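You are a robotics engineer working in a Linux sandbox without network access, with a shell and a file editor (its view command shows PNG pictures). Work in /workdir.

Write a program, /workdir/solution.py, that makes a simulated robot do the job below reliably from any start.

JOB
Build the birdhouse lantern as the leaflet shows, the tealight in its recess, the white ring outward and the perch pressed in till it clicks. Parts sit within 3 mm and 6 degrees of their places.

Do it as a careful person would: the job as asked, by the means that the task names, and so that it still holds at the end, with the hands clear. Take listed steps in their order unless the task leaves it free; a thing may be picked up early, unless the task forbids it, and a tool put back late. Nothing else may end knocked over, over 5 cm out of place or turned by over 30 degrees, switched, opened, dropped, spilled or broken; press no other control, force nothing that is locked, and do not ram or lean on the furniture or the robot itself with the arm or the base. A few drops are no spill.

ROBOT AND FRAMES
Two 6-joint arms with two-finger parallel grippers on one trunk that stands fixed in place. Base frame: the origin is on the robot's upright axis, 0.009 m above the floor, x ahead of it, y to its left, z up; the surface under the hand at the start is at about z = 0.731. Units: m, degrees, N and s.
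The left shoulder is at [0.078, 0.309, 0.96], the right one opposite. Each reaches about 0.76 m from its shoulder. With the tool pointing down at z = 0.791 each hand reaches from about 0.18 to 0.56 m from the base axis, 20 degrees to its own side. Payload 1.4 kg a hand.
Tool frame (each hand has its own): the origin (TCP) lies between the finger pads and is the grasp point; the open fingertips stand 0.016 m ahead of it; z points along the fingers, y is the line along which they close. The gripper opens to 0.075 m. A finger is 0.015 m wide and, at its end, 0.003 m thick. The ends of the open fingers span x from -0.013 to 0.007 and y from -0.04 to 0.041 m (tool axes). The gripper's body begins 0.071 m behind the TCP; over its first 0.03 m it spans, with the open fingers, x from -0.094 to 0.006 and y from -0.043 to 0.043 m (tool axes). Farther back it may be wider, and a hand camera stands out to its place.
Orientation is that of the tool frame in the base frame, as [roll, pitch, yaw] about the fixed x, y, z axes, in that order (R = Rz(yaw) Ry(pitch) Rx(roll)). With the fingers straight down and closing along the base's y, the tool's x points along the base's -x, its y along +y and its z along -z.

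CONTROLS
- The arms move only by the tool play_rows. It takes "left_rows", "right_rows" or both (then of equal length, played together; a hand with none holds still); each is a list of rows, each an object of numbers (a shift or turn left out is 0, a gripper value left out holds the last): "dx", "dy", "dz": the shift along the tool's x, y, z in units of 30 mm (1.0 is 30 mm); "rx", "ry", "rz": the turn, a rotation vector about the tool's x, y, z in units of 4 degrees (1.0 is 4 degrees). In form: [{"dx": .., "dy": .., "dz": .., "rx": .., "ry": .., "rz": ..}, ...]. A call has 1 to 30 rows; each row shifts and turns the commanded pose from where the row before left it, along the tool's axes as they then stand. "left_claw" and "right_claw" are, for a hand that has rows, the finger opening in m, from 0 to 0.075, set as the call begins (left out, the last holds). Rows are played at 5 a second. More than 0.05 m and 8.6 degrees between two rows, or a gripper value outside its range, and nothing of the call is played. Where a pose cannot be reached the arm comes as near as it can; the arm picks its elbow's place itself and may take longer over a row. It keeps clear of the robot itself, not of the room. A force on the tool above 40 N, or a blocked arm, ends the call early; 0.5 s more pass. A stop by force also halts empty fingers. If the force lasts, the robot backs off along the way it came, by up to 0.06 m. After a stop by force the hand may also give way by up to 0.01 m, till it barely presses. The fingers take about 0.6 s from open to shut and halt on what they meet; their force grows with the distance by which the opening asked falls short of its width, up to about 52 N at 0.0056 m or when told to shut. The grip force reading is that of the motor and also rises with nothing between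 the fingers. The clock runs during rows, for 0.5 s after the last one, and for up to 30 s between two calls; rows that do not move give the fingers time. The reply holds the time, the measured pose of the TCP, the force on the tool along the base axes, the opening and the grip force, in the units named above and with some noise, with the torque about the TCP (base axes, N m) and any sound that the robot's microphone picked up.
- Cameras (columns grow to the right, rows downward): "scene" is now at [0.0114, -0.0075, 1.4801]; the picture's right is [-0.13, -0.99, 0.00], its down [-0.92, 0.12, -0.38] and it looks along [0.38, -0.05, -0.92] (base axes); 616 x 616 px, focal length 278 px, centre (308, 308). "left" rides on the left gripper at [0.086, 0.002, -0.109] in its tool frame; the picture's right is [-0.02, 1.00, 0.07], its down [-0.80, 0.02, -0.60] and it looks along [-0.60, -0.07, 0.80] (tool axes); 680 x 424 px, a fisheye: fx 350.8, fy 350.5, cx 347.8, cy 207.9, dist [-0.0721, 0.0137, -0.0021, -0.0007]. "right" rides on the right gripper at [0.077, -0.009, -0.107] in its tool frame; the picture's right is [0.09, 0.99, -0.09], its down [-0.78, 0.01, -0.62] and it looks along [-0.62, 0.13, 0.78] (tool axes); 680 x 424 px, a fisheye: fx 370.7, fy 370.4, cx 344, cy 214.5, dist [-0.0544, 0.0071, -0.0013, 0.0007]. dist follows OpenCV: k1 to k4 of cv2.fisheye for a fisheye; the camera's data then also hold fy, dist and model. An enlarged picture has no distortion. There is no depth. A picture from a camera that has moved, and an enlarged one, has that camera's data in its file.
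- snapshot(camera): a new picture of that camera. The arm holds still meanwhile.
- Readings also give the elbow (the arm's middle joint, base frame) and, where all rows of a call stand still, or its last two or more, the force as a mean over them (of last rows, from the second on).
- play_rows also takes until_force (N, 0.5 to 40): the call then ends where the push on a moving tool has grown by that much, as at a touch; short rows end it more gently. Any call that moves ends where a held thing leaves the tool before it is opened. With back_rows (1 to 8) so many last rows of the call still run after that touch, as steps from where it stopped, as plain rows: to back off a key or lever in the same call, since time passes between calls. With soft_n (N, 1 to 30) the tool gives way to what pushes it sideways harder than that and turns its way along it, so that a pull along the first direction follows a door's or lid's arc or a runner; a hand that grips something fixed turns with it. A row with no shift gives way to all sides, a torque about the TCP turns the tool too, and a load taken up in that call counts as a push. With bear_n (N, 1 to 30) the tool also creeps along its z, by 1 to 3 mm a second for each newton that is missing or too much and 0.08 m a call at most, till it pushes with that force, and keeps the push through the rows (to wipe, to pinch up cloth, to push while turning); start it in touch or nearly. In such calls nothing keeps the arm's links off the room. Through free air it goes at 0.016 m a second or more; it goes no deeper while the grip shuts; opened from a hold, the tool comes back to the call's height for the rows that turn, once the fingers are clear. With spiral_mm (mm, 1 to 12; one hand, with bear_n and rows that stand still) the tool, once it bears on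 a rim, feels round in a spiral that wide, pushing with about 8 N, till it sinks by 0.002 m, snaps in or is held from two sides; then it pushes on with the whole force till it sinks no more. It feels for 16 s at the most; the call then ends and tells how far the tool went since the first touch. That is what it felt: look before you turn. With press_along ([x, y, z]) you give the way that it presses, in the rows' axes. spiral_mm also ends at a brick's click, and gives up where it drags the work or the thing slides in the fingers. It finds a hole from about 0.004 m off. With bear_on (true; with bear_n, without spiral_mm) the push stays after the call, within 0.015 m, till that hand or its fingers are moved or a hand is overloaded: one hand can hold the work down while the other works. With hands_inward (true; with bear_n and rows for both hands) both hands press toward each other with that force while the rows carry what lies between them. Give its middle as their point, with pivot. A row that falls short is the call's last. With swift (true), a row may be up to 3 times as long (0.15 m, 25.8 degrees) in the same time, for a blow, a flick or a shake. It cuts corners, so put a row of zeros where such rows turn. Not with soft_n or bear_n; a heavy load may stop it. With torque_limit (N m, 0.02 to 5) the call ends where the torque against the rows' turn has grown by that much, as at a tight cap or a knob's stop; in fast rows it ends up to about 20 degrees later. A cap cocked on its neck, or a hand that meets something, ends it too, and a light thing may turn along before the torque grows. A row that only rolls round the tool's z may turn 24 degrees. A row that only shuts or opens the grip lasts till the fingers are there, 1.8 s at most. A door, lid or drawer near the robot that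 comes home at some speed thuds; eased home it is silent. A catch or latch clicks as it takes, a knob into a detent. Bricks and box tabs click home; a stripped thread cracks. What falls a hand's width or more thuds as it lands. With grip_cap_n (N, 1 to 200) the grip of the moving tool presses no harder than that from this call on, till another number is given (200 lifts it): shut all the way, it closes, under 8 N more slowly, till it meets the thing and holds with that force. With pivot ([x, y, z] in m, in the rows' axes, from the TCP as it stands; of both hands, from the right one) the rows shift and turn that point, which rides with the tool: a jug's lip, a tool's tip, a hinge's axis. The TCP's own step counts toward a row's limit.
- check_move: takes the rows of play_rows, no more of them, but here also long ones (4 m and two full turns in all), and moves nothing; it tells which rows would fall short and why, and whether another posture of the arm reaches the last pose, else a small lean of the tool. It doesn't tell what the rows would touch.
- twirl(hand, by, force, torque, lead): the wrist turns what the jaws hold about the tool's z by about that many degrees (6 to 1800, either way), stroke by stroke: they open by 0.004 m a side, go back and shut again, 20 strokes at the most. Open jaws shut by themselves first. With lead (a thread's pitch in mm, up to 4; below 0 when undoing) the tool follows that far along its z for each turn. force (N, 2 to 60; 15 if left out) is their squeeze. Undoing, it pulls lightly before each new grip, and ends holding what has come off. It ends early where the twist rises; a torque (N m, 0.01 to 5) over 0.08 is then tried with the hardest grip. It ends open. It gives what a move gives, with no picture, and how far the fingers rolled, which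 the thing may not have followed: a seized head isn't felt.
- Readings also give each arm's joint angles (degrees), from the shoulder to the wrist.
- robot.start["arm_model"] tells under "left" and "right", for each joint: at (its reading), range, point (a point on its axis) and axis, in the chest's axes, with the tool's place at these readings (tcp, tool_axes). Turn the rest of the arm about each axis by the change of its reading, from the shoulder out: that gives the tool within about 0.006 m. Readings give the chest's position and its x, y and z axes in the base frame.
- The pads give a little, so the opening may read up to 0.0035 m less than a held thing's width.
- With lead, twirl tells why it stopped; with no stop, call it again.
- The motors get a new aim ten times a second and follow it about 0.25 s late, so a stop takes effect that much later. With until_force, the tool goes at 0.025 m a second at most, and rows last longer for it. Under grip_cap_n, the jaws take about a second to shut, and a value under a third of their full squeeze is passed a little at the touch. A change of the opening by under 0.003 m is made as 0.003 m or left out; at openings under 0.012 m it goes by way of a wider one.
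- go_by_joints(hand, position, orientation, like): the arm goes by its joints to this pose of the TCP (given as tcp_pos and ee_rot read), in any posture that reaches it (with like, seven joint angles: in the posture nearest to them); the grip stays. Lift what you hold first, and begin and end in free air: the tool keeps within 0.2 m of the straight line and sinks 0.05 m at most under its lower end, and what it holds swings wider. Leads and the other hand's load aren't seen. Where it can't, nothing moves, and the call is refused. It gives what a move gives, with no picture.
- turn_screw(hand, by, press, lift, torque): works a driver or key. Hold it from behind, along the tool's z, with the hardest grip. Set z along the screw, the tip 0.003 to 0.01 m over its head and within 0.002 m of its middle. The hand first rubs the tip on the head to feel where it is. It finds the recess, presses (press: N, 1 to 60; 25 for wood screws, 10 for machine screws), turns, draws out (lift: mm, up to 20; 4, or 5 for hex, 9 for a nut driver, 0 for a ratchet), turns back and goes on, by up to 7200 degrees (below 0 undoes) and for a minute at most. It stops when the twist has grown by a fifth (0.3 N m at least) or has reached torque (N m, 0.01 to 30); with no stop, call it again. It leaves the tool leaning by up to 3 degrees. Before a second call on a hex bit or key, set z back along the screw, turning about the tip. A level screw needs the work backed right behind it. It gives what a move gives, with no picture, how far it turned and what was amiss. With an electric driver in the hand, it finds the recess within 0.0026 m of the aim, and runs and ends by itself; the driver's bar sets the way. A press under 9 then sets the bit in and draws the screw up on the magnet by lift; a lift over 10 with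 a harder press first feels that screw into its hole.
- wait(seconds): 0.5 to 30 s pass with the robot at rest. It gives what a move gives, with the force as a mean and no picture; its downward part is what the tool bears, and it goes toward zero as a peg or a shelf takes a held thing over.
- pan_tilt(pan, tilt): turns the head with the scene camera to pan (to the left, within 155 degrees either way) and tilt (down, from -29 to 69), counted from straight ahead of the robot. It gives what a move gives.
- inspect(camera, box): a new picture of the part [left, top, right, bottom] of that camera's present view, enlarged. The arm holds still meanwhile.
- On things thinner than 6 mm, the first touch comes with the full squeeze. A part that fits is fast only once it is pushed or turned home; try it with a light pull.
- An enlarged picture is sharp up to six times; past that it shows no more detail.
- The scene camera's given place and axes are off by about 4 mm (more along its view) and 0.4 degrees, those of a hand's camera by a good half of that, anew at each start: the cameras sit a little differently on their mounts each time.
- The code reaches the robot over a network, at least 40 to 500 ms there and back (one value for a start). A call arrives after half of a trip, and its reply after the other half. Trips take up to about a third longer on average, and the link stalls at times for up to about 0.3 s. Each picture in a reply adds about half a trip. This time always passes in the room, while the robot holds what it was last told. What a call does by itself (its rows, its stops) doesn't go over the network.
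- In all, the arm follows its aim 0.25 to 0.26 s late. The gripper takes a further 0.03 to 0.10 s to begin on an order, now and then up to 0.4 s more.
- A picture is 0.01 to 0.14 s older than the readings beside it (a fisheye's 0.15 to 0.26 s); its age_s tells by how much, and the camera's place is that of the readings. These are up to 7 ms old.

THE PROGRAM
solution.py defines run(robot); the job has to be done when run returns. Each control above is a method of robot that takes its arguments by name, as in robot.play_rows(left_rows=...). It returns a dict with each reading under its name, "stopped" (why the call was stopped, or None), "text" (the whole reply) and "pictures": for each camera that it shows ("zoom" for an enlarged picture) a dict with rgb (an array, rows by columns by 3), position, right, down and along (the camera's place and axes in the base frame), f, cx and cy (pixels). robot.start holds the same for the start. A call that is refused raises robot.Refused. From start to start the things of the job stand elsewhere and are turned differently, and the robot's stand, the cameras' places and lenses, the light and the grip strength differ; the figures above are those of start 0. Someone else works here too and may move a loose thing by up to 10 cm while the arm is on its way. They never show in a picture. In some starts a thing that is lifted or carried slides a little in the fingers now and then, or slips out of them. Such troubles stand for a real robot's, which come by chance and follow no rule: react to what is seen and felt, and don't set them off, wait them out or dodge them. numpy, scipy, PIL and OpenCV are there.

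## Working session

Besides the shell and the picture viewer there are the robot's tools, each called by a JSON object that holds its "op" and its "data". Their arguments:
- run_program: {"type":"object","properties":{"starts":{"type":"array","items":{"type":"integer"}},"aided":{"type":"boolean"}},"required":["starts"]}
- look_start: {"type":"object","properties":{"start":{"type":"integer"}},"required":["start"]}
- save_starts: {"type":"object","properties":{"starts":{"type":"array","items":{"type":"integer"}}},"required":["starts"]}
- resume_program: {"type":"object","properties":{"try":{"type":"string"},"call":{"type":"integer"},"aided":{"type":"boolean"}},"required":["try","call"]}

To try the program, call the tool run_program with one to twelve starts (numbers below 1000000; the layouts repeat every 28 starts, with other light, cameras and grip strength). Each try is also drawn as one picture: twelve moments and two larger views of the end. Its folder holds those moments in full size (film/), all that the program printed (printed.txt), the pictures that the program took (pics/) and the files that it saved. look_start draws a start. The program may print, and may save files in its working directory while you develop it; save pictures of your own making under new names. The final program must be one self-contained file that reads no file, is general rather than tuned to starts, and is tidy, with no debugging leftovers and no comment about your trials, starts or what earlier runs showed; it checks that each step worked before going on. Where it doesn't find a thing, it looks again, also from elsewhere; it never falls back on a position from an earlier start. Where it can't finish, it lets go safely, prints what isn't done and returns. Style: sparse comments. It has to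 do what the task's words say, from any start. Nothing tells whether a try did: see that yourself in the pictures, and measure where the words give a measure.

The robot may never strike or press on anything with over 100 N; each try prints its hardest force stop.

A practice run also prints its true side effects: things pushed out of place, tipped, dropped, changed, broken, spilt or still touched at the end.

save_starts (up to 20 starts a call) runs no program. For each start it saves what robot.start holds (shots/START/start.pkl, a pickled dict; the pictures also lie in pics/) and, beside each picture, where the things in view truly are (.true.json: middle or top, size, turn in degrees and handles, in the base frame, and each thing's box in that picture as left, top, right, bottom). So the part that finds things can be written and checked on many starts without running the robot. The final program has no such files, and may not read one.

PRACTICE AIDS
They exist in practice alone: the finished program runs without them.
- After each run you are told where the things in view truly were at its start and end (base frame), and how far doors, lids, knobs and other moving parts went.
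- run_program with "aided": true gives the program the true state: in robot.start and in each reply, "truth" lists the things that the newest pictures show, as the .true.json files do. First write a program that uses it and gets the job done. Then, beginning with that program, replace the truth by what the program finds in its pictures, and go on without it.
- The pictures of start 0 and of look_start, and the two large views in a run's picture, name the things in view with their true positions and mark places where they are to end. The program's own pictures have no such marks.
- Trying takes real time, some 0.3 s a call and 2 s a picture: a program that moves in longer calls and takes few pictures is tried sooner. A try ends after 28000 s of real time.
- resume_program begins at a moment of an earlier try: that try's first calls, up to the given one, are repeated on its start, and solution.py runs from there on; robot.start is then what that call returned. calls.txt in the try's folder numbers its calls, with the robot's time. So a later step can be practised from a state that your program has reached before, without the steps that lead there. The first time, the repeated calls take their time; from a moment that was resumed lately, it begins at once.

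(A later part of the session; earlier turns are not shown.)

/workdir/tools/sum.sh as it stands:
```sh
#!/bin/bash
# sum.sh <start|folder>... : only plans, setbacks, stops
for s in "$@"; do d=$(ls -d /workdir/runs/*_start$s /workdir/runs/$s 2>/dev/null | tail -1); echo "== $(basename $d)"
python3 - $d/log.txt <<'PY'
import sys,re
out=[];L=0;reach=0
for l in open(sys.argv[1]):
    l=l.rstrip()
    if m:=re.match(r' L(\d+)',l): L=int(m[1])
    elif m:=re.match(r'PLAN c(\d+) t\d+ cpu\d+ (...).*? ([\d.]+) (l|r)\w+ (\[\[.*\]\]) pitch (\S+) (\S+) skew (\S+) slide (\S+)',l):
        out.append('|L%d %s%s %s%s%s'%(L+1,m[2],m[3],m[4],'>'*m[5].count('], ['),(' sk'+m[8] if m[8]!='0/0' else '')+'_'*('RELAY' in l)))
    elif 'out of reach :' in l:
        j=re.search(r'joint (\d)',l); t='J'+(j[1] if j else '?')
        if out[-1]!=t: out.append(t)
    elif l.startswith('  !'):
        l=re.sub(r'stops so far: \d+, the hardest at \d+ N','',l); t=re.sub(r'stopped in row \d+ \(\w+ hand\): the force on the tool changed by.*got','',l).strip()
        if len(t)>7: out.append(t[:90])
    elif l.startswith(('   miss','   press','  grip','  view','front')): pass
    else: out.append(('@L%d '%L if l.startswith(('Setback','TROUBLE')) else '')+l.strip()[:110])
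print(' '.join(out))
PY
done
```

```bash
cd /workdir; tools/sum.sh 239 211 242 230 | cut -c1-2100;  tools/sum.sh 213 245 248 | sed -E 's/\|L[0-9]+ [a-z]{3}[0-2]\.[0-9] [lr] //g' | cut -c1-900
```

```text
== 063_start239
|L1 tea0.2 r |L12 pos0.0 r |L22 pos0.0 r |L31 pos0.1 r |L39 pos0.2 r SHOVE c246 roof roo l 0.0 (-65 113 25) @L47 Setback: the roof is not where it was HUNT c261 roof / 7 89 None [481. 154. 781.] lean 0  2s SHOVE c261 roof roo l 0.0 (-113 65 -25) !c280 heard: thud HUNT c311 roof / 6 4 24 / 16 14 36 41 / 15 13 39 39 38 / 23 14 46 34 40 14 / 23 14 51 39 42 22 / 14 14 38 37 4 shoved (-99 -441 -12) SHOVE c311 wall rack ent r 2.0 (-78 45 -45) HUNT c363 roof / 8 3 10 33 31 / 29 19 0 32 36 37 / 29 18 0 35 35 35 / 30 16 55 47 43 43 / 29 17 54 49 42 39 /  shoved (-73 42 -45) |L52 low0.3 l |L61 low0.1 l |L69 gab8.3 l> SHOVE c511 wall rack ent r 0.7 (-35 20 -21) HUNT c560 roof / 10 4 10 11 31 / 16 15 0 0 37 35 40 35 / 16 15 0 0 36 48 34 37 34 / 22 15 59 53 47 41 41 34 /  shoved (-39 20 -20) |L82 ent0.9 r |L90 per3.9 l !c650 heard: snap |L99 roo18.8 r> sk-25/0 @L99 Setback: the roof is not where it was HUNT c692 roof / 10 3 10 11 12 27 26 / 13 17 0 0 0 43 40 37 42 / 15 17 0 0 0 43 38 40 45 / 21 14 51 55 56 36 3 |L100 roo20.1 r> sk-25/0 @L100 Setback: the roof is not where it was @L100 TROUBLE the roof is not where it was UNDONE ['roof', 'bird'] END calls 700 scale 1.053 level 0.7418
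== 063_start211
|L1 tea0.3 r |L12 pos0.0 r |L20 pos0.0 r |L28 pos0.1 r |L36 pos0.2 r SHOVE c211 roof roo l 0.0 (-65 113 0) !c229 heard: thud HUNT c260 roof / 8 29 34 31 / 12 36 35 26 35 33 / 14 35 34 26 35 32 / 14 28 / 14 31 / 10 41 28 31 36 / 15 45 3 shoved (-135 -297 -40) SHOVE c260 wall rack low r 9.5 (-78 45 -45) HUNT c312 roof / 7 10 32 32 / 12 0 36 43 32 / 14 0 35 38 34 / 15 27 32 42 26 22 / 12 25 38 35 21 14 / 14 3 39  shoved (-60 39 -45) |L48 low0.1 l |L56 low0.3 l |L67 gab6.4 l> SHOVE c601 wall rack ent r 1.2 (-35 20 -21) HUNT c649 roof / 7 13 28 29 / 12 0 0 35 33 29 46 / 12 0 0 34 29 31 44 / 12 23 29 40 35 15 / 13 23 29 36 37 16  shoved (-33 22 -21) |L97 ent0.8 r |L105 per5.2 l !c744 heard: snap |L115 roo13.4 r> sk-5/0 @L115 Setback: the roof is not where it was HUNT c786 roof / 8 15 29 28 26 30 / 12 0 0 0 42 34 38 / 11 0 0 0 38 36 41 34 / 14 21 35 38 42 27 / 15 21 34 37 |L116 roo14.9 r> sk-5/0 @L116 Setback: the roof is not where it was HUNT c823 roof / 8 15 29 27 29 24 29 / 12 0 0 0 0 36 31 33 37 37 / 12 0 0 0 0 37 35 40 35 / 12 22 34 33 33 38  |L117 roo16.4 r> sk-5/0 @L117 Setback: the roof is not where it was @L117 TROUBLE the roof is not where it was UNDONE ['roof', 'bird'] END calls 831 scale 1.052 level 0.7375
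== 063_start242
|L1 tea0.2 r |L9 pos0.0 r |L17 pos0.1 r |L25 pos0.1 r |L33 pos0.2 r SHOVE c223 roof roo l 0.0 (-45 78 -25) shoved (-44 78 -24) SHOVE c249 wall rack gab r 9.2 (-78 45 -45) shoved (-69 36 -46) SHOVE c277 wall rack gab l 0.0 (-78 45 -45) shoved (-76 43 -45) |L49 low0.7 r |L59 low6.6 l> |L70 ent2.4 l SHOVE c469 wall rack gab r 2.0 (-17 10 -10) shoved (-26 14 -13) |L80 gab4.9 l sk-10/-11 |L88 per3.8 r !c591 heard: snap |L98 roo2.8 l_ |L103 roo0.3 r ROOF off 1.0 |L114 bir4.1 l @L114 Setback: the bird is not where it was HUNT c681 bird / 5 76 None [356. -17. 740.] lean 90  2s |L115 bir8.2 r> @L116 Setback: the fingers missed the bird HUNT c704 bird / 4 74 None [356. -18. 740.] lean 90  1s |L117 bir9.5 r> @L118 Setback: the fingers missed the bird HUNT c747 bird / 4 70 70 73 / 0 0 0 29 27 30 28 30 / 0 0 0 31 29 / 28 64 65 75 / 24 68 67 71 / 14 73 74 78 / 1 |L119 bir10.9 r> @L120 Setback: the fingers missed the bird @L120 TROUBLE the fingers missed the bird UNDONE ['bird'] END calls 762 scale 1.028 level 0.7331
== 063_start230
|L1 tea0.1 r SHOVE c57 roof roo l 0.0 (-43 25 0) shoved (-37 25 0) SHOVE c83 post rack pos l 2.3 (-35 20 -0) shoved (-18 17 8) |L14 pos0.2 l |L24 pos2.4 r |L32 pos2.5 l @L34 Setback: the post does not sit in the hand as planned |L35 pos1.5 l |L40 pos3.2 l sk5/0 @L40 Setback: the post is not where it was HUNT c255 post / 43 94 None [593. 118. 770.] lean 91 askew 21s |L41 pos14.3 l>> sk-15/0 !c258 left hand out of reach, : row 1 (row 1: the arm can't take that pose from this postu !c264 stopped in row 2 (left hand): the force on the tool passed its limit at 42 N (the re @L42 Setback: the left hand met something |L43 pos9.5 l>> @L43 Setback: the post has shifted @L43 Setback: there is no way to take the post to its place HUNT c291 post / 41 15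 56 60 60 56 / 23 17 70 63 62 / 17 10 75 None [515. 200. 757.] lean 90  86s @L43 Setback: there is no way to take the post to its place HUNT c316 post / 39 17 50 58 60 74 57 / 22 18 69 70 65 / 27 12 72 70 79 61 57 / 0 7 37 59 64 60 / 1 12 58 83 / |L44 pos0.4 r @L43 Setback: the post faces another way |L44 pos0.4 r @L45 Setback: the post is not where it was HUNT c355 post / 38 15 49 27 59 57 49 62 54 / 22 14 69 0 72 69 62 / 20 9 72 0 78 62 77 71 / 0 9 35 25 59 62 60 @L45 Setback: there is no way to take the post to its place @L45 TROUBLE there is no way to take the post to its place UNDONE ['post', 'low wall', 'entrance wall', 'gable wall', 'perch', 'roof', 'bird'] END calls 357 scale 0.969 level 0.7468
== 063_start213
|L1 tea4.2 l |L85 per4.7 r_ !c535 heard: snap ROOF off 0.8 ROOF off -0.4 UNDONE [] END calls 628 scale 0.995 level 0.7287
== 063_start245
SHOVE c71 post rack pos l 6.0 (-35 20 0) shoved (-21 17 6) SHOVE c99 post rack pos l 2.2 (-35 20 9) shoved (-32 21 10) |L33 pos4.0 l |L47 pos10.7 l>> |L75 low5.4 r> @L78 Setback: the low wall has shifted |L79 low3.9 r> @L80 Setback: the fingers missed the low wall |L81 low4.4 r> @L81 Setback: the low wall has shifted |L82 low4.8 r> |L110 per5.0 r_ !c746 heard: snap ROOF off 0.1 |L136 bir5.6 l> ROOF off -0.6 UNDONE [] END calls 902 scale 0.951 level 0.7413
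== 063_start248
SHOVE c56 post rack pos l 2.1 (-20 35 -9) shoved (-22 31 -7) |L49 pos7.8 l>> !c368 left hand out of reach, : row 24 (row 24: joint 4 at its end (1 is at the shoulder); |L63 pos10.2 l>> |L104 gab4.3 r !c711 heard: snap |L121 roo6.5 l> ROOF off 0.8 |L133 bir6.9 r> ROOF off 0.3 UNDONE [] END calls 835 scale 0.972 level 0.7363
```

```bash
cd /workdir && wc -l src/*.py && cat src/g_site.py src/h_plan.py
```

```text
   272 src/a_core.py
   158 src/b_shape.py
    75 src/c_kit.py
   207 src/d_fit.py
   214 src/e_robot.py
   373 src/f_find.py
   236 src/g_site.py
   590 src/h_plan.py
   600 src/i_job.py
  2725 total


# ---------------------------------------------------------------- keeping track of the bench

SEEN, GONE, SLOT_PLAY = 0.42, 0.3, 5.5 * DEG


def leeway(part, factor=1.0):
    """How far a part may have strayed since it was last seen, as a covariance."""
    if part.held:
        return part.doubt([3, 0.4, 3, 0.9, 3.6, 0.9] if factor > 1 else [0.05] * 6, part.parent.T)
    if part.parent is None:
        swing = 0.08 / norm(part.shape.high - part.shape.low)
        return spread_of(part, np.array([1.5, 1.5, 2, *[0.6 + swing] * 3] if part.askew else [1, 1, 0, 0, 0, swing]) * factor)
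    sigmas = {"post": (0.3, 0.3, 0.05, 0.25, 0.25, 2), "tealight": (0.5, 0.5, 0.1, 0.1, 0.1, 0),
              "bird": (0.3, 0.3, 0.2, 1, 1, 2), "perch": (0.3, 0.2, 0.2, 2, 1, 1), "roof": (0.6, 1, 0.4, 0.3, 0.5, 0.7)}
    return part.doubt(np.array(sigmas.get(part.kind, (0.8, 0.3, 0.1, 0.7, 0.1, 0.4))) * factor)


class Site:
    """The robot and what it knows of the bench."""

    def __init__(self, robot):
        self.robot, self.head = robot, View.of(robot.start["pictures"]["scene"])
        self.errors = Errors(self.head.origin)
        self.arms = tuple(Arm(hand, robot, self.errors) for hand in HANDS)
        self.arms[0].other, self.arms[1].other = self.arms[::-1]
        self.level, self.scale = 0.74, 1.0
        self.parts, self.plate, self.leaflets, self.clutter = [], Part("plate", np.eye(4)), [], []
        self.first_survey, self.first_places = None, {}

    @property
    def things(self):
        return [*self.parts, *self.leaflets, self.plate]

    @property
    def standing(self):
        return [thing for thing in self.things if not thing.held]

    def all_of(self, kind):
        return [part for part in self.parts if part.kind == kind]

    def riders(self, body):
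        return [part for part in self.parts if body in part.chain]

    @contextlib.contextmanager
    def without(self, roots):
        """Leaves these things out of account for a while."""
        parts, self.parts = self.parts, [part for part in self.parts if part.chain[-1] not in roots]
        try:
            yield
        finally:
            self.parts = parts

    def on_bench(self, points, margin=0.03):
        """Whether the points lie over the stretch of the bench that the kit was spread on."""
        corners = np.concatenate([part.corners for part in self.first_places.values()])
        return Delaunay((corners[:, None, :2] + ring(margin, sides=4)).reshape(-1, 2)).find_simplex(points[..., :2]) >= 0

    def rescale(self, factor):
        eye = self.head.origin
        for part in (*self.parts, *self.leaflets, *self.first_places.values()):
            if part.held:
                part.put(shifted(part.T, (part.origin - part.parent.lens.origin) * (factor - 1)))
                part.scale *= factor
            else:
                part.rescale(factor, eye)
        self.level, self.scale = eye[2] + (self.level - eye[2]) * factor, self.scale * factor

    def enlarge(self, arm, box):
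        """An enlarged picture from the arm's camera, or with no arm from the scene camera."""
        picture = self.robot.inspect(camera=arm.hand if arm else "scene", box=[int(v) for v in box])["pictures"]["zoom"]
        return arm.mounted(picture) if arm else View.of(picture)

    def picture(self, arm, points, focus=()):
        """An enlarged picture of the points, as far as they are near those of the focus."""
        lens = arm.lens if arm else self.head
        uv = np.clip(lens.project(points), 0, lens.size)
        if len(focus):
            inner = lens.project(focus)
            uv = np.clip(uv, inner.min(0) - 90, inner.max(0) + 90)
        half = np.clip(np.ptp(uv, axis=0).max() / 2 + (36 if arm else 7), lens.size[0] / 12, lens.size[1] / 2)
        middle = np.clip((uv.min(0) + uv.max(0)) / 2, half, lens.size - half)
        return self.enlarge(arm, np.r_[middle - half, middle + half])

    def calibrate(self, arm):
        """Finds how the hand's camera truly sits, from its view of the fingers."""
        tracks = []
        for opening in (0.02, WIDE_OPEN):
            arm.grip(opening)
            view = self.picture(arm, apply(arm.T, grid([0], (-0.05, 0.05), (-0.01, 0.02))))
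            view = View(np.uint8(np.sqrt(view.rgb * 255.0)), view.seat, view.f, view.centre, None, view.parent)
            tracks += [Track(view, part, [part]) for part in hand_parts(arm.opening, arm)[:2]]
        fit(tracks, {arm.mount: arm.mount.doubt([2, 2, 3, 0.25, 0.25, 0.25], arm.lens.T)}, (2, 2, 1.5, 1, 0.6, 0.3, 0.2))

    def tracks(self, view, parts):
        blockers = [*self.things, *self.arms]
        return [t for part in parts if len((t := Track(view, part, blockers)).edges)]

    def look(self, parts, arms, scene=True, unsure=(), touching=False):
        """Fits the parts and the arms' poses to new pictures. Gives each part's likeness, if it is in sight.

        The parts in unsure are searched for some millimetres around; the others show where the cameras are.
        The poses of arms that are touching something hold only till they are next reckoned.
        """
        views = []
        for arm in [None] * scene + list(arms):
            tracks = self.tracks(arm.lens if arm else self.head, parts)
            if sum(t.extent for t in tracks) > (0.02 if arm else 0.07):
                points = [t.part.place(t.edges[:, 0]) for t in tracks]
                focus = [p for t, own in zip(tracks, points) if t.part in unsure for p in own]
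                views.append(self.picture(arm, np.concatenate(points), focus))
        return self.study(views, parts, unsure, touching)

    def reckon(self):
        for arm in self.arms:
            arm.reckon()

    def study(self, views, parts, unsure, touching=False):
        for part in parts:
            if part.home is not None:
                part.seat = nudged(part.home, gap(part.home, part.seat) / 2)
        before = self.errors.expect(self.arms)
        play = block_diag(*(arm.backlash() * (touching and arm.squeezing) for arm in self.arms))
        doubts = {self.arms: before + play} | {part: leeway(part, 3 if part in unsure else 1) for part in parts}
        focus = pose(np.mean([part.middle for part in parts], 0))
        doubts |= {view: view.doubt([0.2, 0.2, 2, 0.3, 0.3, 0], focus) for view in views if not view.parent}
        homes = {body: body.seat for body in (*self.arms, *parts, *views)}
        views = [view for view in views if self.register(view, parts, unsure, doubts, homes)]
        for part in unsure:
            self.seek(part, views, doubts[part])
        tracks = [t for view in views for t in self.tracks(view, parts)]
        after = fit(tracks, doubts, (1.2, 0.7, 0.4, 0.3), homes | {part: part.seat for part in unsure})[:12, :12]
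        likenesses = {part: max(likeness([t]) for t in own) for part in parts
                      if (own := [t for t in tracks if t.part is part and t.extent > 0.02])}
        missed = [part for part in unsure if likenesses.get(part, 1) < SEEN]
        for part in missed:
            part.seat = homes[part]
        if not touching:
            if not missed or max(likenesses.values()) > SURE:
                self.errors.learn(self.arms, before, after)
                self.rescale(self.errors.take_scale())
            self.reckon()
        for part in parts:
            if part.kind in FACINGS and part.home is None and FACINGS[part.kind](part, views, [*self.things, *self.arms]):
                raise Surprise(f"the {part.kind} faces another way")
        return likenesses

    def register(self, view, parts, unsure, doubts, homes):
        """Lines a picture up with the parts that stand still in it. Tells whether it can be used."""
        arm = view.chain[-1] if view.parent else None
        outside = [t.part for t in self.tracks(view, parts) if arm not in t.part.chain and (arm or not t.part.held)]
        anchors = [p for p in outside if p not in unsure] or [p for p in outside if not (p.askew or p.parent)]
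        if not anchors:
            return True
        body = arm or anchors[0].chain[-1]
        doubt = body.doubt([2, 2, 0, 0, 0, 1], pose(anchors[0].middle))
        if arm:
            k = 6 * self.arms.index(arm)
            doubt = doubt + doubts[self.arms][k:k + 6, k:k + 6]
        for factor in (1, 4):
            search(view, anchors, body, doubt * factor, [*self.things, *self.arms])
            tracks = self.tracks(view, anchors)
            fit(tracks, {body: doubt * factor}, (2, 1.2, 0.7), homes)
            if likeness(tracks) > SEEN:
                return True
            body.seat = homes[body]
        return anchors[0] in unsure

    def seek(self, part, views, doubt):
        """Searches each picture for the part and keeps the pose that suits them all best."""
        starts, trials = [(1, 0, part.seat), (12, 0.1, part.seat)], []
        if part.held:
            starts.append((2, 0.03, part.lodged))
            starts += [(12, 0.18, pose(Z * 0.008, turn(Y * swivel * DEG)) @ shifted(part.seat, -Z * 0.008))
                       for swivel in (40, -40, 80, -80)]
        elif part.parent and part.parent.kind == "wall rack":
            starts += [(2, 0.03, part.seat @ pose(R=turn(X * (side * SLOT_PLAY - part.T[2, 1])))) for side in (1, 0, -1)]
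        for (factor, handicap, home), view in [(starts[0], None), *itertools.product(starts, views)]:
            if factor > 1 and best_first(trials)[0][0] > 0.66:
                break
            part.seat = home
            if view:
                search(view, [part], part, doubt * factor, [*self.things, *self.arms], 100 if factor == 1 else 70)
            tracks = [t for v in views for t in self.tracks(v, [part])]
            fit(tracks, {part: doubt * factor}, (1.5, 0.9, 0.5), {part: home})
            trials.append((likeness(tracks) - handicap, part.seat))
            if all(track.support > 0.87 for track in tracks):
                break
        part.seat = best_first(trials)[0][1]

    def survey(self):
        """New pictures of the whole bench."""
        wide = self.head = View.of(self.robot.snapshot(camera="scene")["pictures"]["scene"])
        corners = wide.centre + grid((-0.6, -0.21, 0.18), (-0.4, -0.01)) * wide.f
        tiles = [self.enlarge(None, np.r_[corner, corner + 0.42 * wide.f]) for corner in corners]
        return Survey([wide, *tiles], self.level, [*self.leaflets, self.plate, *self.arms])

    def find_kit(self):
        """Finds the parts, with the head turned to either side if need be."""
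        pan, tilt = self.robot.start["head pan, tilt"]
        for aside in (14, -14, None):
            survey = self.first_survey = self.survey()
            try:
                self.parts, self.leaflets = survey.kit()
                break
            except Trouble:
                if aside is None:
                    raise
                self.robot.pan_tilt(pan=pan + aside, tilt=tilt)
        self.clutter, self.scale = [Clutter(survey)], self.parts[0].scale
        self.first_places = {part: part.at(part.T) for part in self.parts if not part.parent and not part.lost}

    def recheck(self):
        """Surveys the bench anew. What has gone from its place counts as lost."""
        survey, seated = self.survey(), []
        for root in [part for part in self.parts if not part.parent and not part.lost]:
            riders = [part for part in self.riders(root) if part is not root]
            if survey.follow(root, riders):
                seated += [part for part in riders if part.kind not in ("tealight", "perch")]
            elif root.kind in RESTS and survey.openness(root) > 0.5:
                root.lose()
                continue
            survey.blockers += [root, *riders]
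        for part in seated:
            probe = copy.copy(part)
            if survey.openness(probe) > 0.7 and survey.match(probe, [3, 1, 1, 3, 1, 3]) < GONE:
                survey.blockers.remove(part)
                part.lose()
        return survey

    def glance(self, arm):
        """Surveys of what the arm's camera sees to either side."""
        blockers, (width, height) = [*(thing for thing in self.things if not thing.lost), *self.arms], arm.lens.size
        views = [self.enlarge(arm, (left, 0, left + 0.9 * height, 0.9 * height)) for left in (0, width - 0.9 * height)]
        return [Survey([view], self.level, blockers) for view in views]


# ---------------------------------------------------------------- grasps

def around(a, b, step):
    return [a * np.cos(t) + b * np.sin(t) for t in np.arange(0, 360, step) * DEG]


def mirrored(*holds):
    return [((side * x, side * y, z), *rest) for (x, y, z), *rest in holds for side in ((1, -1) if x or y else (1,))]


def edgewise(x, width, heights):
    return (X, -X), mirrored(*(((x, 0, z), width, 1, 12) for z in heights))


# closing axes, and for each: the point of contact, the width there, how far the fingertips pass it (mm), and a cost
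GABLE_FACES = ((Y, -Y), mirrored(((0, 0, 106), 4, 10, 0), ((0, 0, 12), 4, 10, 0.5), ((16, 0, 98), 4, 9, 0.3),
                                 ((31, 0, 91), 4, 9, 0.8), ((32, 0, 60), 4, 9, 0.5), ((32, 0, 20), 4, 9, 0.7)))
HOLDS = {
    "tealight": [(around(X, Y, 15), [((0, 0, 13), 38, 5, 0), ((0, 0, 15.5), 38, 5, 0.1), ((0, 0, 18), 38, 5, 0.3)])],
    "post": [(around(X, Y, 90), [((0, 0, 70), 20, 10, 0), ((0, 0, 56), 20, 6, 0.2), ((0, 0, 38), 20, 6, 0.5),
                                 ((0, 0, 12), 20, 6, 0.5)])],
    "low wall": [((Y, -Y), mirrored(((0, 0, 70), 4, 9, 0), ((0, 0, 11), 4, 10, 0.5), ((14, 0, 72), 4, 8, 0.3),
                                    ((25, 0, 72), 4, 8, 0.8), ((26, 0, 40), 4, 8, 0.5), ((25, 0, 12), 4, 8, 0.7))),
                 edgewise(25.3, 21.8, (50, 54))],
    "gable wall": [GABLE_FACES, edgewise(29.2, 29.6, (70, 74))],
    "entrance wall": [GABLE_FACES, edgewise(28, 32, (70, 74))],
    "perch": [((Y, -Y), [((-32, 0, 0), 15, 5, 0)])],
    "roof": [((X, -X), mirrored(((0, 0, 69), 16, 8, 0), ((0, 38, 69), 16, 8, 2.5))),
             *((unit([(0.7 * side, 0, 1), (-0.7 * side, 0, -1)]), [((66 * side, 0, 9.7), 4.6, 8, 7)]) for side in (1, -1))],
    "bird": [((Y, -Y), [((3, 0, 29), 13, 8, 0), ((11, 0, 40), 13, 7, 0.5), ((-19, 0, 29), 13, 7, 0.8)]),
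             (unit([(0.4, 0, 1), (-0.4, 0, -1)]), [((-16, 0, 27), 15, 4.5, 3)]),
             (unit([(1, 0, -1.2), (-1, 0, 1.2)]), [((5.4, 0, 27.6), 22, 4.5, 2)]), ((X, -X), [((0, 0, 4), 6, 4.5, 3)])],
}
SPARE, STANDOFF, HOVER, SHOWN, LIFT, MOST_RAISE = 0.016, 0.045, 0.022, 0.1, 0.025, 0.0032
# how deep each part goes into its place (mm), and how far it may slide home by itself (m)
DEPTHS = {"tealight": 5.5, "post": 11, "perch": 7, "roof": 14, "bird": 10.4} | dict.fromkeys(WALLS, 80)
SLIDES = {"tealight": (0.0015, 0.003), "roof": (0.002,), "bird": (0.001,)} | dict.fromkeys(WALLS, (0, 0.01, 0.02, 0.03))
< truncated lines 287-607 >
...er(giver, grasps, a, b) for giver, a, b in pairs]
                cost += sum(extra for extra, _ in meetings)
                if cost < best.cost:
                    best = Plan(cost, part, grasps, arm, holds, [T for _, T in meetings], skews[holds[0]], *ways[holds[-1]])
        picking, placing = (min(costs.min() for costs, _ in ways.values()) for ways in (picks, places))
        if part.kind in RELAYED and best.cost > picking + placing + RELAY_COST:
            best = min(best, self.relay(part, grasps, picks, places), key=lambda plan: plan.cost)
        return dataclasses.replace(best, placing=placing)

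    def plans(self, parts, seat_groups):
        """A table of plans for taking each of these like parts to each group of seats."""
        grasps, arms = Grasps(parts[0], self.flops), self.site.arms
        things = [thing for thing in self.site.things if [thing] != parts]
        picks = [{arm: self.picks(arm, part, grasps) for arm in arms} for part in parts]
        places = [{arm: self.places(arm, seats, grasps, things) for arm in arms} for seats in seat_groups]
        return [[self.plan(part, grasps, pick, place) for place in places] for part, pick in zip(parts, picks)]

    def shifts(self, part):
        """The shifts by which a part can slide over the bench."""
        shifts = np.array([length * way for length in np.arange(0.03, 0.19, 0.03) for way in around(X, Y, 15)])
        points = part.place(part.shape.points)[:, None] + shifts * np.linspace(0, 1, 8)[:, None, None, None]
        others = [thing for thing in self.site.things if thing is not part] + self.site.clutter
        gaps = np.min([thing.distance(points) for thing in others], (0, 2))
        return shifts[(gaps.min(0) >= np.minimum(gaps[0], 0.004)) & self.site.on_bench(part.middle + shifts)]

    def purchase(self, part, way, R, on_top):
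        """Where fingertips in these attitudes touch down to slide a part that way, and the cost of that.

        The tealight is pressed beside and beyond its flame, since it tips if pressed near its leading edge.
        """
        if not on_top:
            line = np.linspace(part.middle, part.middle - 0.12 * way, 61)
            return np.r_[line[part.distance(line) < 0.009][-1, :2], self.site.level], 0
        if part.kind == "tealight":
            heading = unit(R[:, :, 2] * (1, 1, 0))
            out = unit(heading - np.cross(Z, heading) * np.sign(R[:, 2, 1:2]))
            return part.place(Z * 0.0186) + 0.0125 * out, 2 * shortfall(-out @ way, 0.2, 1)
        points = part.place(part.shape.points)
        return points[(points[:, 2] - 0.1 * norm(points - part.middle + 0.006 * way)).argmax()], 0

    def drag(self, part, shift, rather_on_top):
        """The cost of sliding a part with the shut fingers, the arm, its first pose and the force to press with."""
        R = attitudes(*grid(range(-90, 91, 8), range(20, 81, 4), range(0, 360, 15)).T)
        options, others = [], [thing for thing in self.site.things if thing is not part]
        for arm, on_top in itertools.product(self.site.arms, (False, True)):
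            points, extra = self.purchase(part, unit(shift), R, on_top)
            costs, T = self.touches(arm, R, points, -Z, self.site.things)
            costs += extra + 3 * (on_top != rather_on_top)
            if len(k := cheapest(costs, 150)):
                costs, T = costs[k], T[k]
                lenses = apply(T, arm.lens.seat[:3, 3])
                costs += 6 * np.any([thing.hides(part.middle + 0 * lenses, lenses) for thing in others], 0)
                for share, sag in itertools.product((0, 0.3, 0.6, 1), (0, 4 * DEG * on_top)):
                    cost = self.cost(arm, [shifted(swept(arm.hand, T, share * shift, sag), Z * 0.004)], 0, others)
                    costs += np.minimum(cost, 20 if sag else np.inf) / 10
                options.append((costs.min(), arm, T[costs.argmin()], 8 if on_top else 0))
        return min(options, key=lambda option: option[0], default=(np.inf, None, None, 0))

    def astray(self, rack):
        step = gap(self.site.first_places[rack].T, rack.T)
        return abs(step[5]) > MOST_RACK_TURN or norm(step[:3]) > MOST_RACK_SHIFT

    def strain(self, part):
        """The cost of picking a part up, which is higher where few grasps will do."""
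        costs = np.sort([self.picks(arm, part, plain_grasps(part.kind, part.scale))[0] for arm in self.site.arms], None)
        return min(np.minimum(costs[:4], costs[0] + 8).mean(), STUCK_COST)

    def burden(self, rack, kind, limit):
        """The cost of emptying a rack, parts of that kind first, as far as it is under the limit.

        A rack that is far from its first place should go back while there is still a part to grip it by.
        """
        parts = sorted((part for part in self.site.parts if part.parent is rack), key=lambda part: -part.origin[0])
        total = self.astray(rack) * ASTRAY_COST * (1 if parts[1:] else 3)
        for part in parts:
            if total < limit:
                total += self.strain(part) * (1 if part.kind == kind else 0.7)
        return total

    def handles(self, root):
        """Plans for gripping a thing, or the posts and walls that stand in it, in groups."""
        for part, arm in itertools.product(self.site.riders(root), self.site.arms):
            if part.kind in ("post", "roof", *WALLS):
                grasps = plain_grasps(part.kind, part.scale)
                costs, skews = self.picks(arm, part, grasps)
                if len(best := cheapest(costs, 60)):
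                    yield [Plan(costs[k] + 2 * (part.kind == "post"), part, grasps, arm, [k], (), skews[k]) for k in best]

    def best_handle(self, root, way, handles):
        """The plan for taking the root along the way by the best of the handles."""
        best, home = Plan(np.inf, root), root.seat
        for plans in handles:
            part, grasps, k = plans[0].part, plans[0].grasps, [plan.holds[0] for plan in plans]
            costs = np.array([plan.cost for plan in plans])
            for root.seat in way[2::2]:
                costs += self.cost(plans[0].arm, self.approach(part.T @ grasps.T[k])[::2], grasps.openings[k], self.site.things) / 2
            root.seat = home
            if costs.min() < best.cost:
                best = dataclasses.replace(plans[costs.argmin()], cost=costs.min(), seat=root.at(way[-1]))
        return best

    def in_way(self, root, way):
        """The things that the root would meet if it slid along the way."""
        others = [thing for thing in self.site.things if root not in thing.chain] + self.site.clutter
        gaps = np.min([thing.distance(apply(way, root.shape.points * root.scale)) for thing in others], 2)
        return {others[k].chain[-1] for k in np.flatnonzero(gaps.min(1) < min(gaps[:, 0].min(), 0.004))}

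    def shove(self, root, burden, movable):
        """The plan for gripping a thing and sliding it over the bench, if that lessens the burden enough."""
        first, home, handles = self.site.first_places.get(root, root).T, root.seat, list(self.handles(root))
        (lengths, fan, yaws), best, choice = SHOVES[root.kind], burden(np.inf) - SHOVE_COST, None
        shifts = [0 * X] + [length / 1000 * way for length in lengths for way in around(X, Y, fan)]
        goals = [shifted(first @ upright(0 * Z, yaw * DEG), shift)
                 for shift in shifts for yaw in np.r_[0, yaws, np.negative(yaws)]]
        efforts = [norm(gap(home, T) * np.repeat([20, 2], 3)) + 4 * sum(alike(T, old, 0.004) for old in self.goals) ** 2
                   for T in goals]
        for effort, goal in sorted(zip(efforts, goals), key=lambda entry: entry[0]):
            way = slide_way(home, goal)
            if effort < best and (blockers := self.in_way(root, way)) <= movable:
                effort += sum(SHOVE_COST + len(self.site.riders(thing)) for thing in blockers)
                with self.site.without(blockers):
                    root.seat = way[-1]
                    cost, root.seat = effort + burden(best - effort), home
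                    if cost < best and cost + (plan := self.best_handle(root, way, handles)).cost / 3 < best:
                        best, choice = cost + plan.cost / 3, plan
        return choice

    def escapes(self, arm, q, strays):
        """The posture q, others with the hand higher, nearer, drawn back or swung out, and so many roomy ones."""
        tool, (swing, lift) = tool_at(arm.hand, q), np.eye(6)[:2] * DEG
        inward = unit((arm_base(arm.hand) - tool[:3, 3]) * (1, 1, 0))
        poses = shifted(tool, np.array([5 * Z, 11 * Z, 16 * Z, 6 * Z + 8 * inward, 14 * (Z + inward), -8 * tool[:3, 2]]) / 100)
        postures = [q, *joints_of(arm.hand, poses[joint_room(arm.hand, poses) > 0])[0], q - 15 * lift, q - 35 * lift,
                    q + (25 * SIDE[arm.hand] - 0.3 * q[0] / DEG) * swing]
        if strays:
            steps = np.random.default_rng(0).normal(0, 16 * DEG, (400, 6))
            steps = steps[joint_room(arm.hand, tool_at(arm.hand, q + steps)) > 0]
            room = [self.clearance(arm, tool_at(arm.hand, q + share * steps)) - 0.04 * share for share in (0.15, 0.4, 0.7, 1)]
            postures += list(q + steps[cheapest(-np.min(room, 0), strays)])
        return postures

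    def ways(self, arm, start, goal):
        """Sequences of postures from start to goal, the plain and short ones first."""
        for strays in (0, 6):
            ways = [np.array([start, a, b, goal])
                    for a, b in itertools.product(self.escapes(arm, start, strays), self.escapes(arm, goal, strays))]
            ways += [np.array([start, a, (a + b) / 2 - np.eye(6)[1] * 30 * DEG, b, goal]) for _, a, b, _ in ways]
            yield from sorted(ways, key=lambda way: norm(np.diff(way, axis=0) * (1, 1, 1, 0.5, 0.5, 0.2)).sum())

    def route(self, arm, T):
        """Commanded poses that take the tool to T clear of everything. After a snag, the shortest ways are left out."""
        trials, ends = [], [joints_of(arm.hand, read)[0] for read in (arm.aim, arm.setting(T))]
        for way in itertools.islice(self.ways(arm, *ends), 10 * self.snags[arm], None):
            path = joint_path(arm.hand, way)
            trials.append((self.safety(arm, path, T), path))
            if trials[-1][0] > 0:
                break
        safety, path = best_first(trials)[0]
        if safety < -0.02:
            raise Trouble(f"no clear way for the {arm.hand} hand")
        return path[1:]

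    def clearance(self, arm, T):
        """The free space around the arm and its load for each pose of its tool."""
        things = [thing for thing in self.site.things if thing is not arm.load] + [arm.other]
        gaps = np.minimum(self.gaps(arm, T, arm.opening, things)[0].min(1), own_room(arm.hand, T))
        if arm.load:
            points = apply(T @ arm.load.seat, arm.load.shape.points * arm.load.scale)
            gaps = np.minimum(gaps, self.distance(points, things).min(1))
        return gaps

    def safety(self, arm, path, end):
        """By how much the path keeps more than the wanted distance, which is less near its ends."""
        dense = np.concatenate([nudged(path[:-1], gap(path[:-1], path[1:]) * t)[:, None] for t in (0, 0.5)], 1)
        dense = np.concatenate([dense.reshape(-1, 4, 4), path[-1:]])
        T = nudged(dense, np.linspace(gap(path[0], arm.T), gap(path[-1], end), len(dense)))
        gaps = self.clearance(arm, T)
        travelled = np.r_[0, np.cumsum(norm(gap(T[:-1], T[1:]) * np.repeat([1, 0.06], 3)))]
        first, last = np.minimum(gaps, 0.7 * gaps)[[0, -1]]
        wanted = np.minimum(first + 0.15 * travelled, last + 0.15 * (travelled[-1] - travelled))
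        wanted = np.minimum(wanted - 0.003, 0.03)
        return (gaps - wanted).min() - 0.02 * (gaps < np.minimum(wanted, 0.003)).any()

    def lookout(self, arm, focus, stations):
        """A pose out of the other arm's way from which the arm's camera sees the focus."""
        side, eye = SIDE[arm.hand], self.site.head.origin
        swing, out, up, veer, roll = grid(np.arange(0, 81, 16) * DEG * side, (0.17, 0.24, 0.32), (-0.04, 0.02, 0.09),
                                          (-0.5, 0, 0.5), np.arange(0, 360, 30) * DEG).T
        points = arm_base(arm.hand) + np.c_[out * np.cos(swing), out * np.sin(swing), up]
        z = unit(focus - points)
        y = unit(np.cross(Z, z))
        R = np.stack([np.cross(y, z), y, z], -1) @ turn(roll[:, None] * Z) @ turn(veer[:, None] * X + 0.35 * Y)
        T = np.concatenate([[arm.T], pose(points, R)])
        cost = posture_cost(arm.hand, T) + 2 * norm(T[:, :3, 3] - focus) + np.r_[-0.4, abs(veer)]
        sight = unit(apply(inverse(T), focus) - arm.lens.seat[:3, 3])
        cost += 5 * ((sight[:, 0] < -0.5) | (sight[:, 0] > -0.12) | (sight[:, 2] < 0.75))
        T, cost = T[np.isfinite(cost)], cost[np.isfinite(cost)]
        lenses = apply(T, arm.lens.seat[:3, 3])
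        cost += np.any([part.hides(focus + 0 * lenses, lenses) for part in self.site.parts], 0)
        middles, radii = hand_balls(WIDE_OPEN)
        few, (limbs, girths) = (radii > 0.005) | (np.arange(len(radii)) % 5 == 0), limb_balls(arm.hand, T)
        points, radii = np.concatenate([apply(T, middles[few]), limbs[:, 4:]], 1), np.r_[radii[few], girths[4:]]
        others = np.concatenate([apply(stations, middles[few]), limb_balls(arm.other.hand, stations)[0][:, 7:]], 1)
        cost += 4 * shortfall((KDTree(others.reshape(-1, 3)).query(points)[0] - radii).min(1), 0.06, 0.16)
        cost += 3 * shortfall((self.distance(points, self.site.things) - radii).min(1), 0.02, 0.045)
        for ray in unit(np.r_[stations[:, :3, 3], [focus]] - eye):
            cost += 0.6 * shortfall((norm(np.cross(points - eye, ray)) - radii).min(1) + 0.05, 0, 0.12)
        if not np.isfinite(cost.min()):
            raise Trouble(f"no free place for the {arm.hand} hand")
        return T[cost.argmin()]


@functools.cache
def meeting_poses(hand):
    """Tool poses at which this hand can offer a part to the other."""
    side = SIDE[hand]
    options = grid((0.32, 0.4), [0], (0.96, 1.03), np.arange(20, 140, 20) * -side, range(-20, 61, 20), range(0, 360, 30))
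    T = pose(options[:, :3], attitudes(*options[:, 3:].T))
    return T[(posture_cost(hand, T) < 0.5) & (apply(T, -WRIST_TO_TCP)[:, 1] * side > 0.07)]


def joint_path(hand, postures):
    """Tool poses along straight lines between the postures, no farther apart than a row may be."""
    path = [tool_at(hand, postures[:1])]
    for a, b in zip(postures, postures[1:]):
        poses = tool_at(hand, np.linspace(a, b, 13))
        steps = gap(poses[:-1], poses[1:]) * 12
        count = int(np.ceil(max(norm(steps[:, :3]).max() / 0.04, norm(steps[:, 3:]).max() / (7.5 * DEG)) - 1e-6))
        if count:
            path.append(tool_at(hand, np.linspace(a, b, count + 1)[1:]))
    return np.concatenate(path + [tool_at(hand, postures[-1:])])
```

```bash
cd /workdir && sed -n 38,215p src/h_plan.py
```

```text
DEPTHS = {"tealight": 5.5, "post": 11, "perch": 7, "roof": 14, "bird": 10.4} | dict.fromkeys(WALLS, 80)
SLIDES = {"tealight": (0.0015, 0.003), "roof": (0.002,), "bird": (0.001,)} | dict.fromkeys(WALLS, (0, 0.01, 0.02, 0.03))


class Grasps:
    """The ways to hold a part: tool poses in its frame, with their points of contact, widths and costs.

    The last one is the present grasp of a part that is held. Those like the flops, which failed, are shunned.
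    """

    def __init__(self, part, flops=()):
        turns, points = zip(*((np.column_stack([np.cross(y, z), y, z]), point) for axes, points in HOLDS[part.kind]
                              for y in axes for z in [np.eye(3)[abs(y).argmin()]] for point in points))
        turns = (np.array(turns)[:, None] @ turn(np.arange(0, 360, 10)[:, None] * DEG * Y)).reshape(-1, 3, 3)
        contacts, widths, reach, costs = (np.repeat(np.array(column, float), 36, 0) for column in zip(*points))
        contacts, widths = contacts * part.scale / 1000, widths * part.scale / 1000
        T = pose(contacts + turns[..., 2] * (reach[:, None] / 1000 - FINGERTIP) + turns[..., 0] * 0.002, turns)
        openings = widths + np.where((part.kind in WALLS) & (widths > 0.01), 0.009, SPARE)
        middles, radii = hand_balls(openings)
        gaps = (part.at(np.eye(4)).distance(apply(T, middles)) - radii).min(1)
        k = np.flatnonzero(gaps > np.where(costs >= 2, 0.001, 0.003))
        k = np.r_[k, k[-1]]
        self.T, self.contacts, self.widths, self.openings, self.costs = T[k], contacts[k], widths[k], openings[k], costs[k]
        if part.held:
            self.T[-1], self.openings[-1] = inverse(part.seat), part.parent.opening + SPARE
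            self.contacts[-1] = apply(self.T[-1], Z * 0.008)
        self.shunned = np.zeros(len(k))
        for flop in flops:
            self.shunned += 1.5 * np.exp(-norm(gap(self.T, flop) / np.repeat([0.012, 25 * DEG], 3)) ** 2)

    def skewed(self, part, k, yaw, lean):
        """Tool poses and openings for grasps that turn the part about their contacts and lean it about its foot."""
        T = skewed(part.T @ pose(R=turn(X * lean)) @ self.T[k], apply(part.T, self.contacts[k]), yaw)
        return T, np.minimum(self.openings[k] + 0.057 * abs(yaw) + 2 * abs(lean) * self.contacts[k, 2], WIDE_OPEN)

    def clashes(self, first, second):
        """The cost of two hands on the part at once, for each pair of these grasps."""
        i, j = np.meshgrid(first, second, indexing="ij")
        across = inverse(self.T[first])[:, None] @ self.T[second]
        cost = np.where((across[..., 2, 2] < 0.3) & (norm(self.contacts[i] - self.contacts[j]) > 0.018), 0.0, np.inf)
        for T, own, other in ((across, i, j), (inverse(across), j, i)):
            k = np.isfinite(cost)
            middles, radii = hand_balls(self.openings[other[k]])
            points, half = apply(T[k], middles), self.openings[own[k], None, None] * Y / 2
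            gaps = [part.distance(points - side * half, 0.06) for part, side in zip(hand_parts(0), (1, -1, 0))]
            cost[k] += shortfall((np.min(gaps, 0) - radii).min(1), 0.004, 0.016)
        return cost

    def chains(self, first, last, changes, limit):
        """Promising sequences of grasps with their costs, given the costs of starting and of ending with each."""
        if not changes:
            return [((first + last).min(), [(first + last).argmin()])]
        if first.min() + last.min() >= limit:
            return []
        a, b = (cheapest(costs, 60 // changes ** 2) for costs in (first, last + self.costs))
        if changes == 1:
            stages, cost = (a, b), first[a, None] + self.clashes(a, b)
        else:
            m = np.arange(0, len(self.T) - 1, 2)
            stages, between = (a, m, b), (self.costs + self.shunned)[m]
            cost = (first[a, None] + self.clashes(a, m) + between)[..., None] + self.clashes(m, b)
        cost = cost + (last + self.costs)[b]
        order = np.argsort(cost, axis=None)[np.arange(1, 30) ** 2 // 3 % cost.size]
        return [(cost.flat[k], [stage[i] for stage, i in zip(stages, np.unravel_index(k, cost.shape))]) for k in order]


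@functools.cache
def plain_grasps(kind, scale):
    return Grasps(Part(kind, np.eye(4), scale))


def cheapest(costs, count):
    return np.argsort(costs)[:min(np.isfinite(costs).sum(), count)]


def alike(A, B, within):
    """Whether two poses agree that closely, with a degree counting as a millimetre."""
    return norm(gap(A, B).reshape(2, 3) * [[1], [0.001 / DEG]]).max() < within


def backed(T, distance):
    """The tool drawn back from T along its fingers and upward."""
    return shifted(T, unit(Z - 1.5 * T[..., :3, 2]) * distance)


def shortfall(value, least, enough):
    """A cost that rises from 0 to 1 as the value falls from enough to least, and is endless below that."""
    return np.where(value < least, np.inf, np.clip((enough - value) / (enough - least), 0, 1) ** 2)


def posture_cost(hand, T):
    room = joint_room(hand, T)
    cost, k = 1.5 * shortfall(room, 3 * DEG, 20 * DEG) + 3 * shortfall(room, 3 * DEG, 10 * DEG), room > 0
    cost[k] += shortfall(own_room(hand, T[k]), 0.004, 0.03)
    return cost


def way_out(seat):
    return -seat.T[:3, 0] if seat.kind == "perch" else Z


def drawn_out(seat, distance):
    """The pose of a part that is this far short of its seat."""
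    return shifted(seat.T, way_out(seat) * distance)


def depth_of(part):
    return DEPTHS[part.kind] * part.scale / 1000


def entry_of(seat):
    """The point where a part passes into its place."""
    return drawn_out(seat, depth_of(seat) + 0.005)[:3, 3]


def tool_for(part, seat, distance):
    """The pose of the tool that holds the part this far short of its seat."""
    return drawn_out(seat, distance) @ inverse(part.seat)


def skewed(T, centre, angle):
    return pose(centre, turn(Z * angle)) @ shifted(T, -centre)


def swept(hand, T, shift, sag=0.0):
    """The tool T with its fingertips shifted over the bench. It turns as the arm swings and steepens as it comes nearer."""
    tip = apply(T, Z * FINGERTIP)
    a, b = ((point - arm_base(hand)) * (1, 1, 0) for point in (tip, tip + shift))
    R = turn(np.cross(unit(a), unit(b))) @ turn(np.cross(Z, unit(a)) * (4 * (norm(a) - norm(b)) - sag)[..., None])
    return pose(tip + shift, R) @ shifted(T, -tip)


def slide_way(A, B):
    """Poses of a thing that slides over the bench from A to B."""
    return nudged(A, np.linspace(0, 1, 5)[:, None] * gap(A, B) * (1, 1, 0, 0, 0, 1))


def attitudes(heading, dip, roll):
    return Rotation.from_euler("ZYZ", np.c_[heading, 90 + dip, roll], degrees=True).as_matrix()


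# ---------------------------------------------------------------- plans and routes

HANDOVER_COST, RELAY_COST, DRAG_COST, SHOVE_COST, ASTRAY_COST, STUCK_COST = 3.5, 2.5, 2.5, 3, 8, 40
RELAYED = ("tealight", "perch", "roof")
# the moves from its first place that are tried for a thing: lengths (mm), steps between their directions, and turns (degrees)
SHOVES = {"post rack": ((20, 40), 30, (9,)), "wall rack": ((20, 40, 90), 30, (10, 21, 45)),
          "floor": ((40, 80), 45, (22,)), "roof": ((50, 90, 130), 30, (25,))}
MOST_RACK_SHIFT, MOST_RACK_TURN = 0.044, 26 * DEG


@dataclasses.dataclass
class Plan:
    """How a part gets to a seat: the arm that picks it up, the grasps in turn, and where it changes hands."""

    cost: float
    part: Part
    grasps: Grasps = None
    arm: Arm = None
    holds: tuple = ()
    meetings: tuple = ()
    skew: tuple = (0, 0)
    seat: Part = None
    slide: float = 0.0
    placing: float = 0.0


class Planner:
    def __init__(self, site):
        self.site, self.flops, self.goals, self.snags = site, [], [], collections.Counter()

    def gaps(self, arm, T, opening, things):
        """The free space around each ball of the arm with its tool at T, and the balls' radii."""
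        (middles, radii), (limbs, girths) = hand_balls(opening), limb_balls(arm.hand, T)
        points, radii = np.concatenate([apply(T, middles), limbs[:, 3:]], 1), np.r_[radii, girths[3:]]
        return self.distance(points, things) - radii, radii

    def distance(self, points, things):
```

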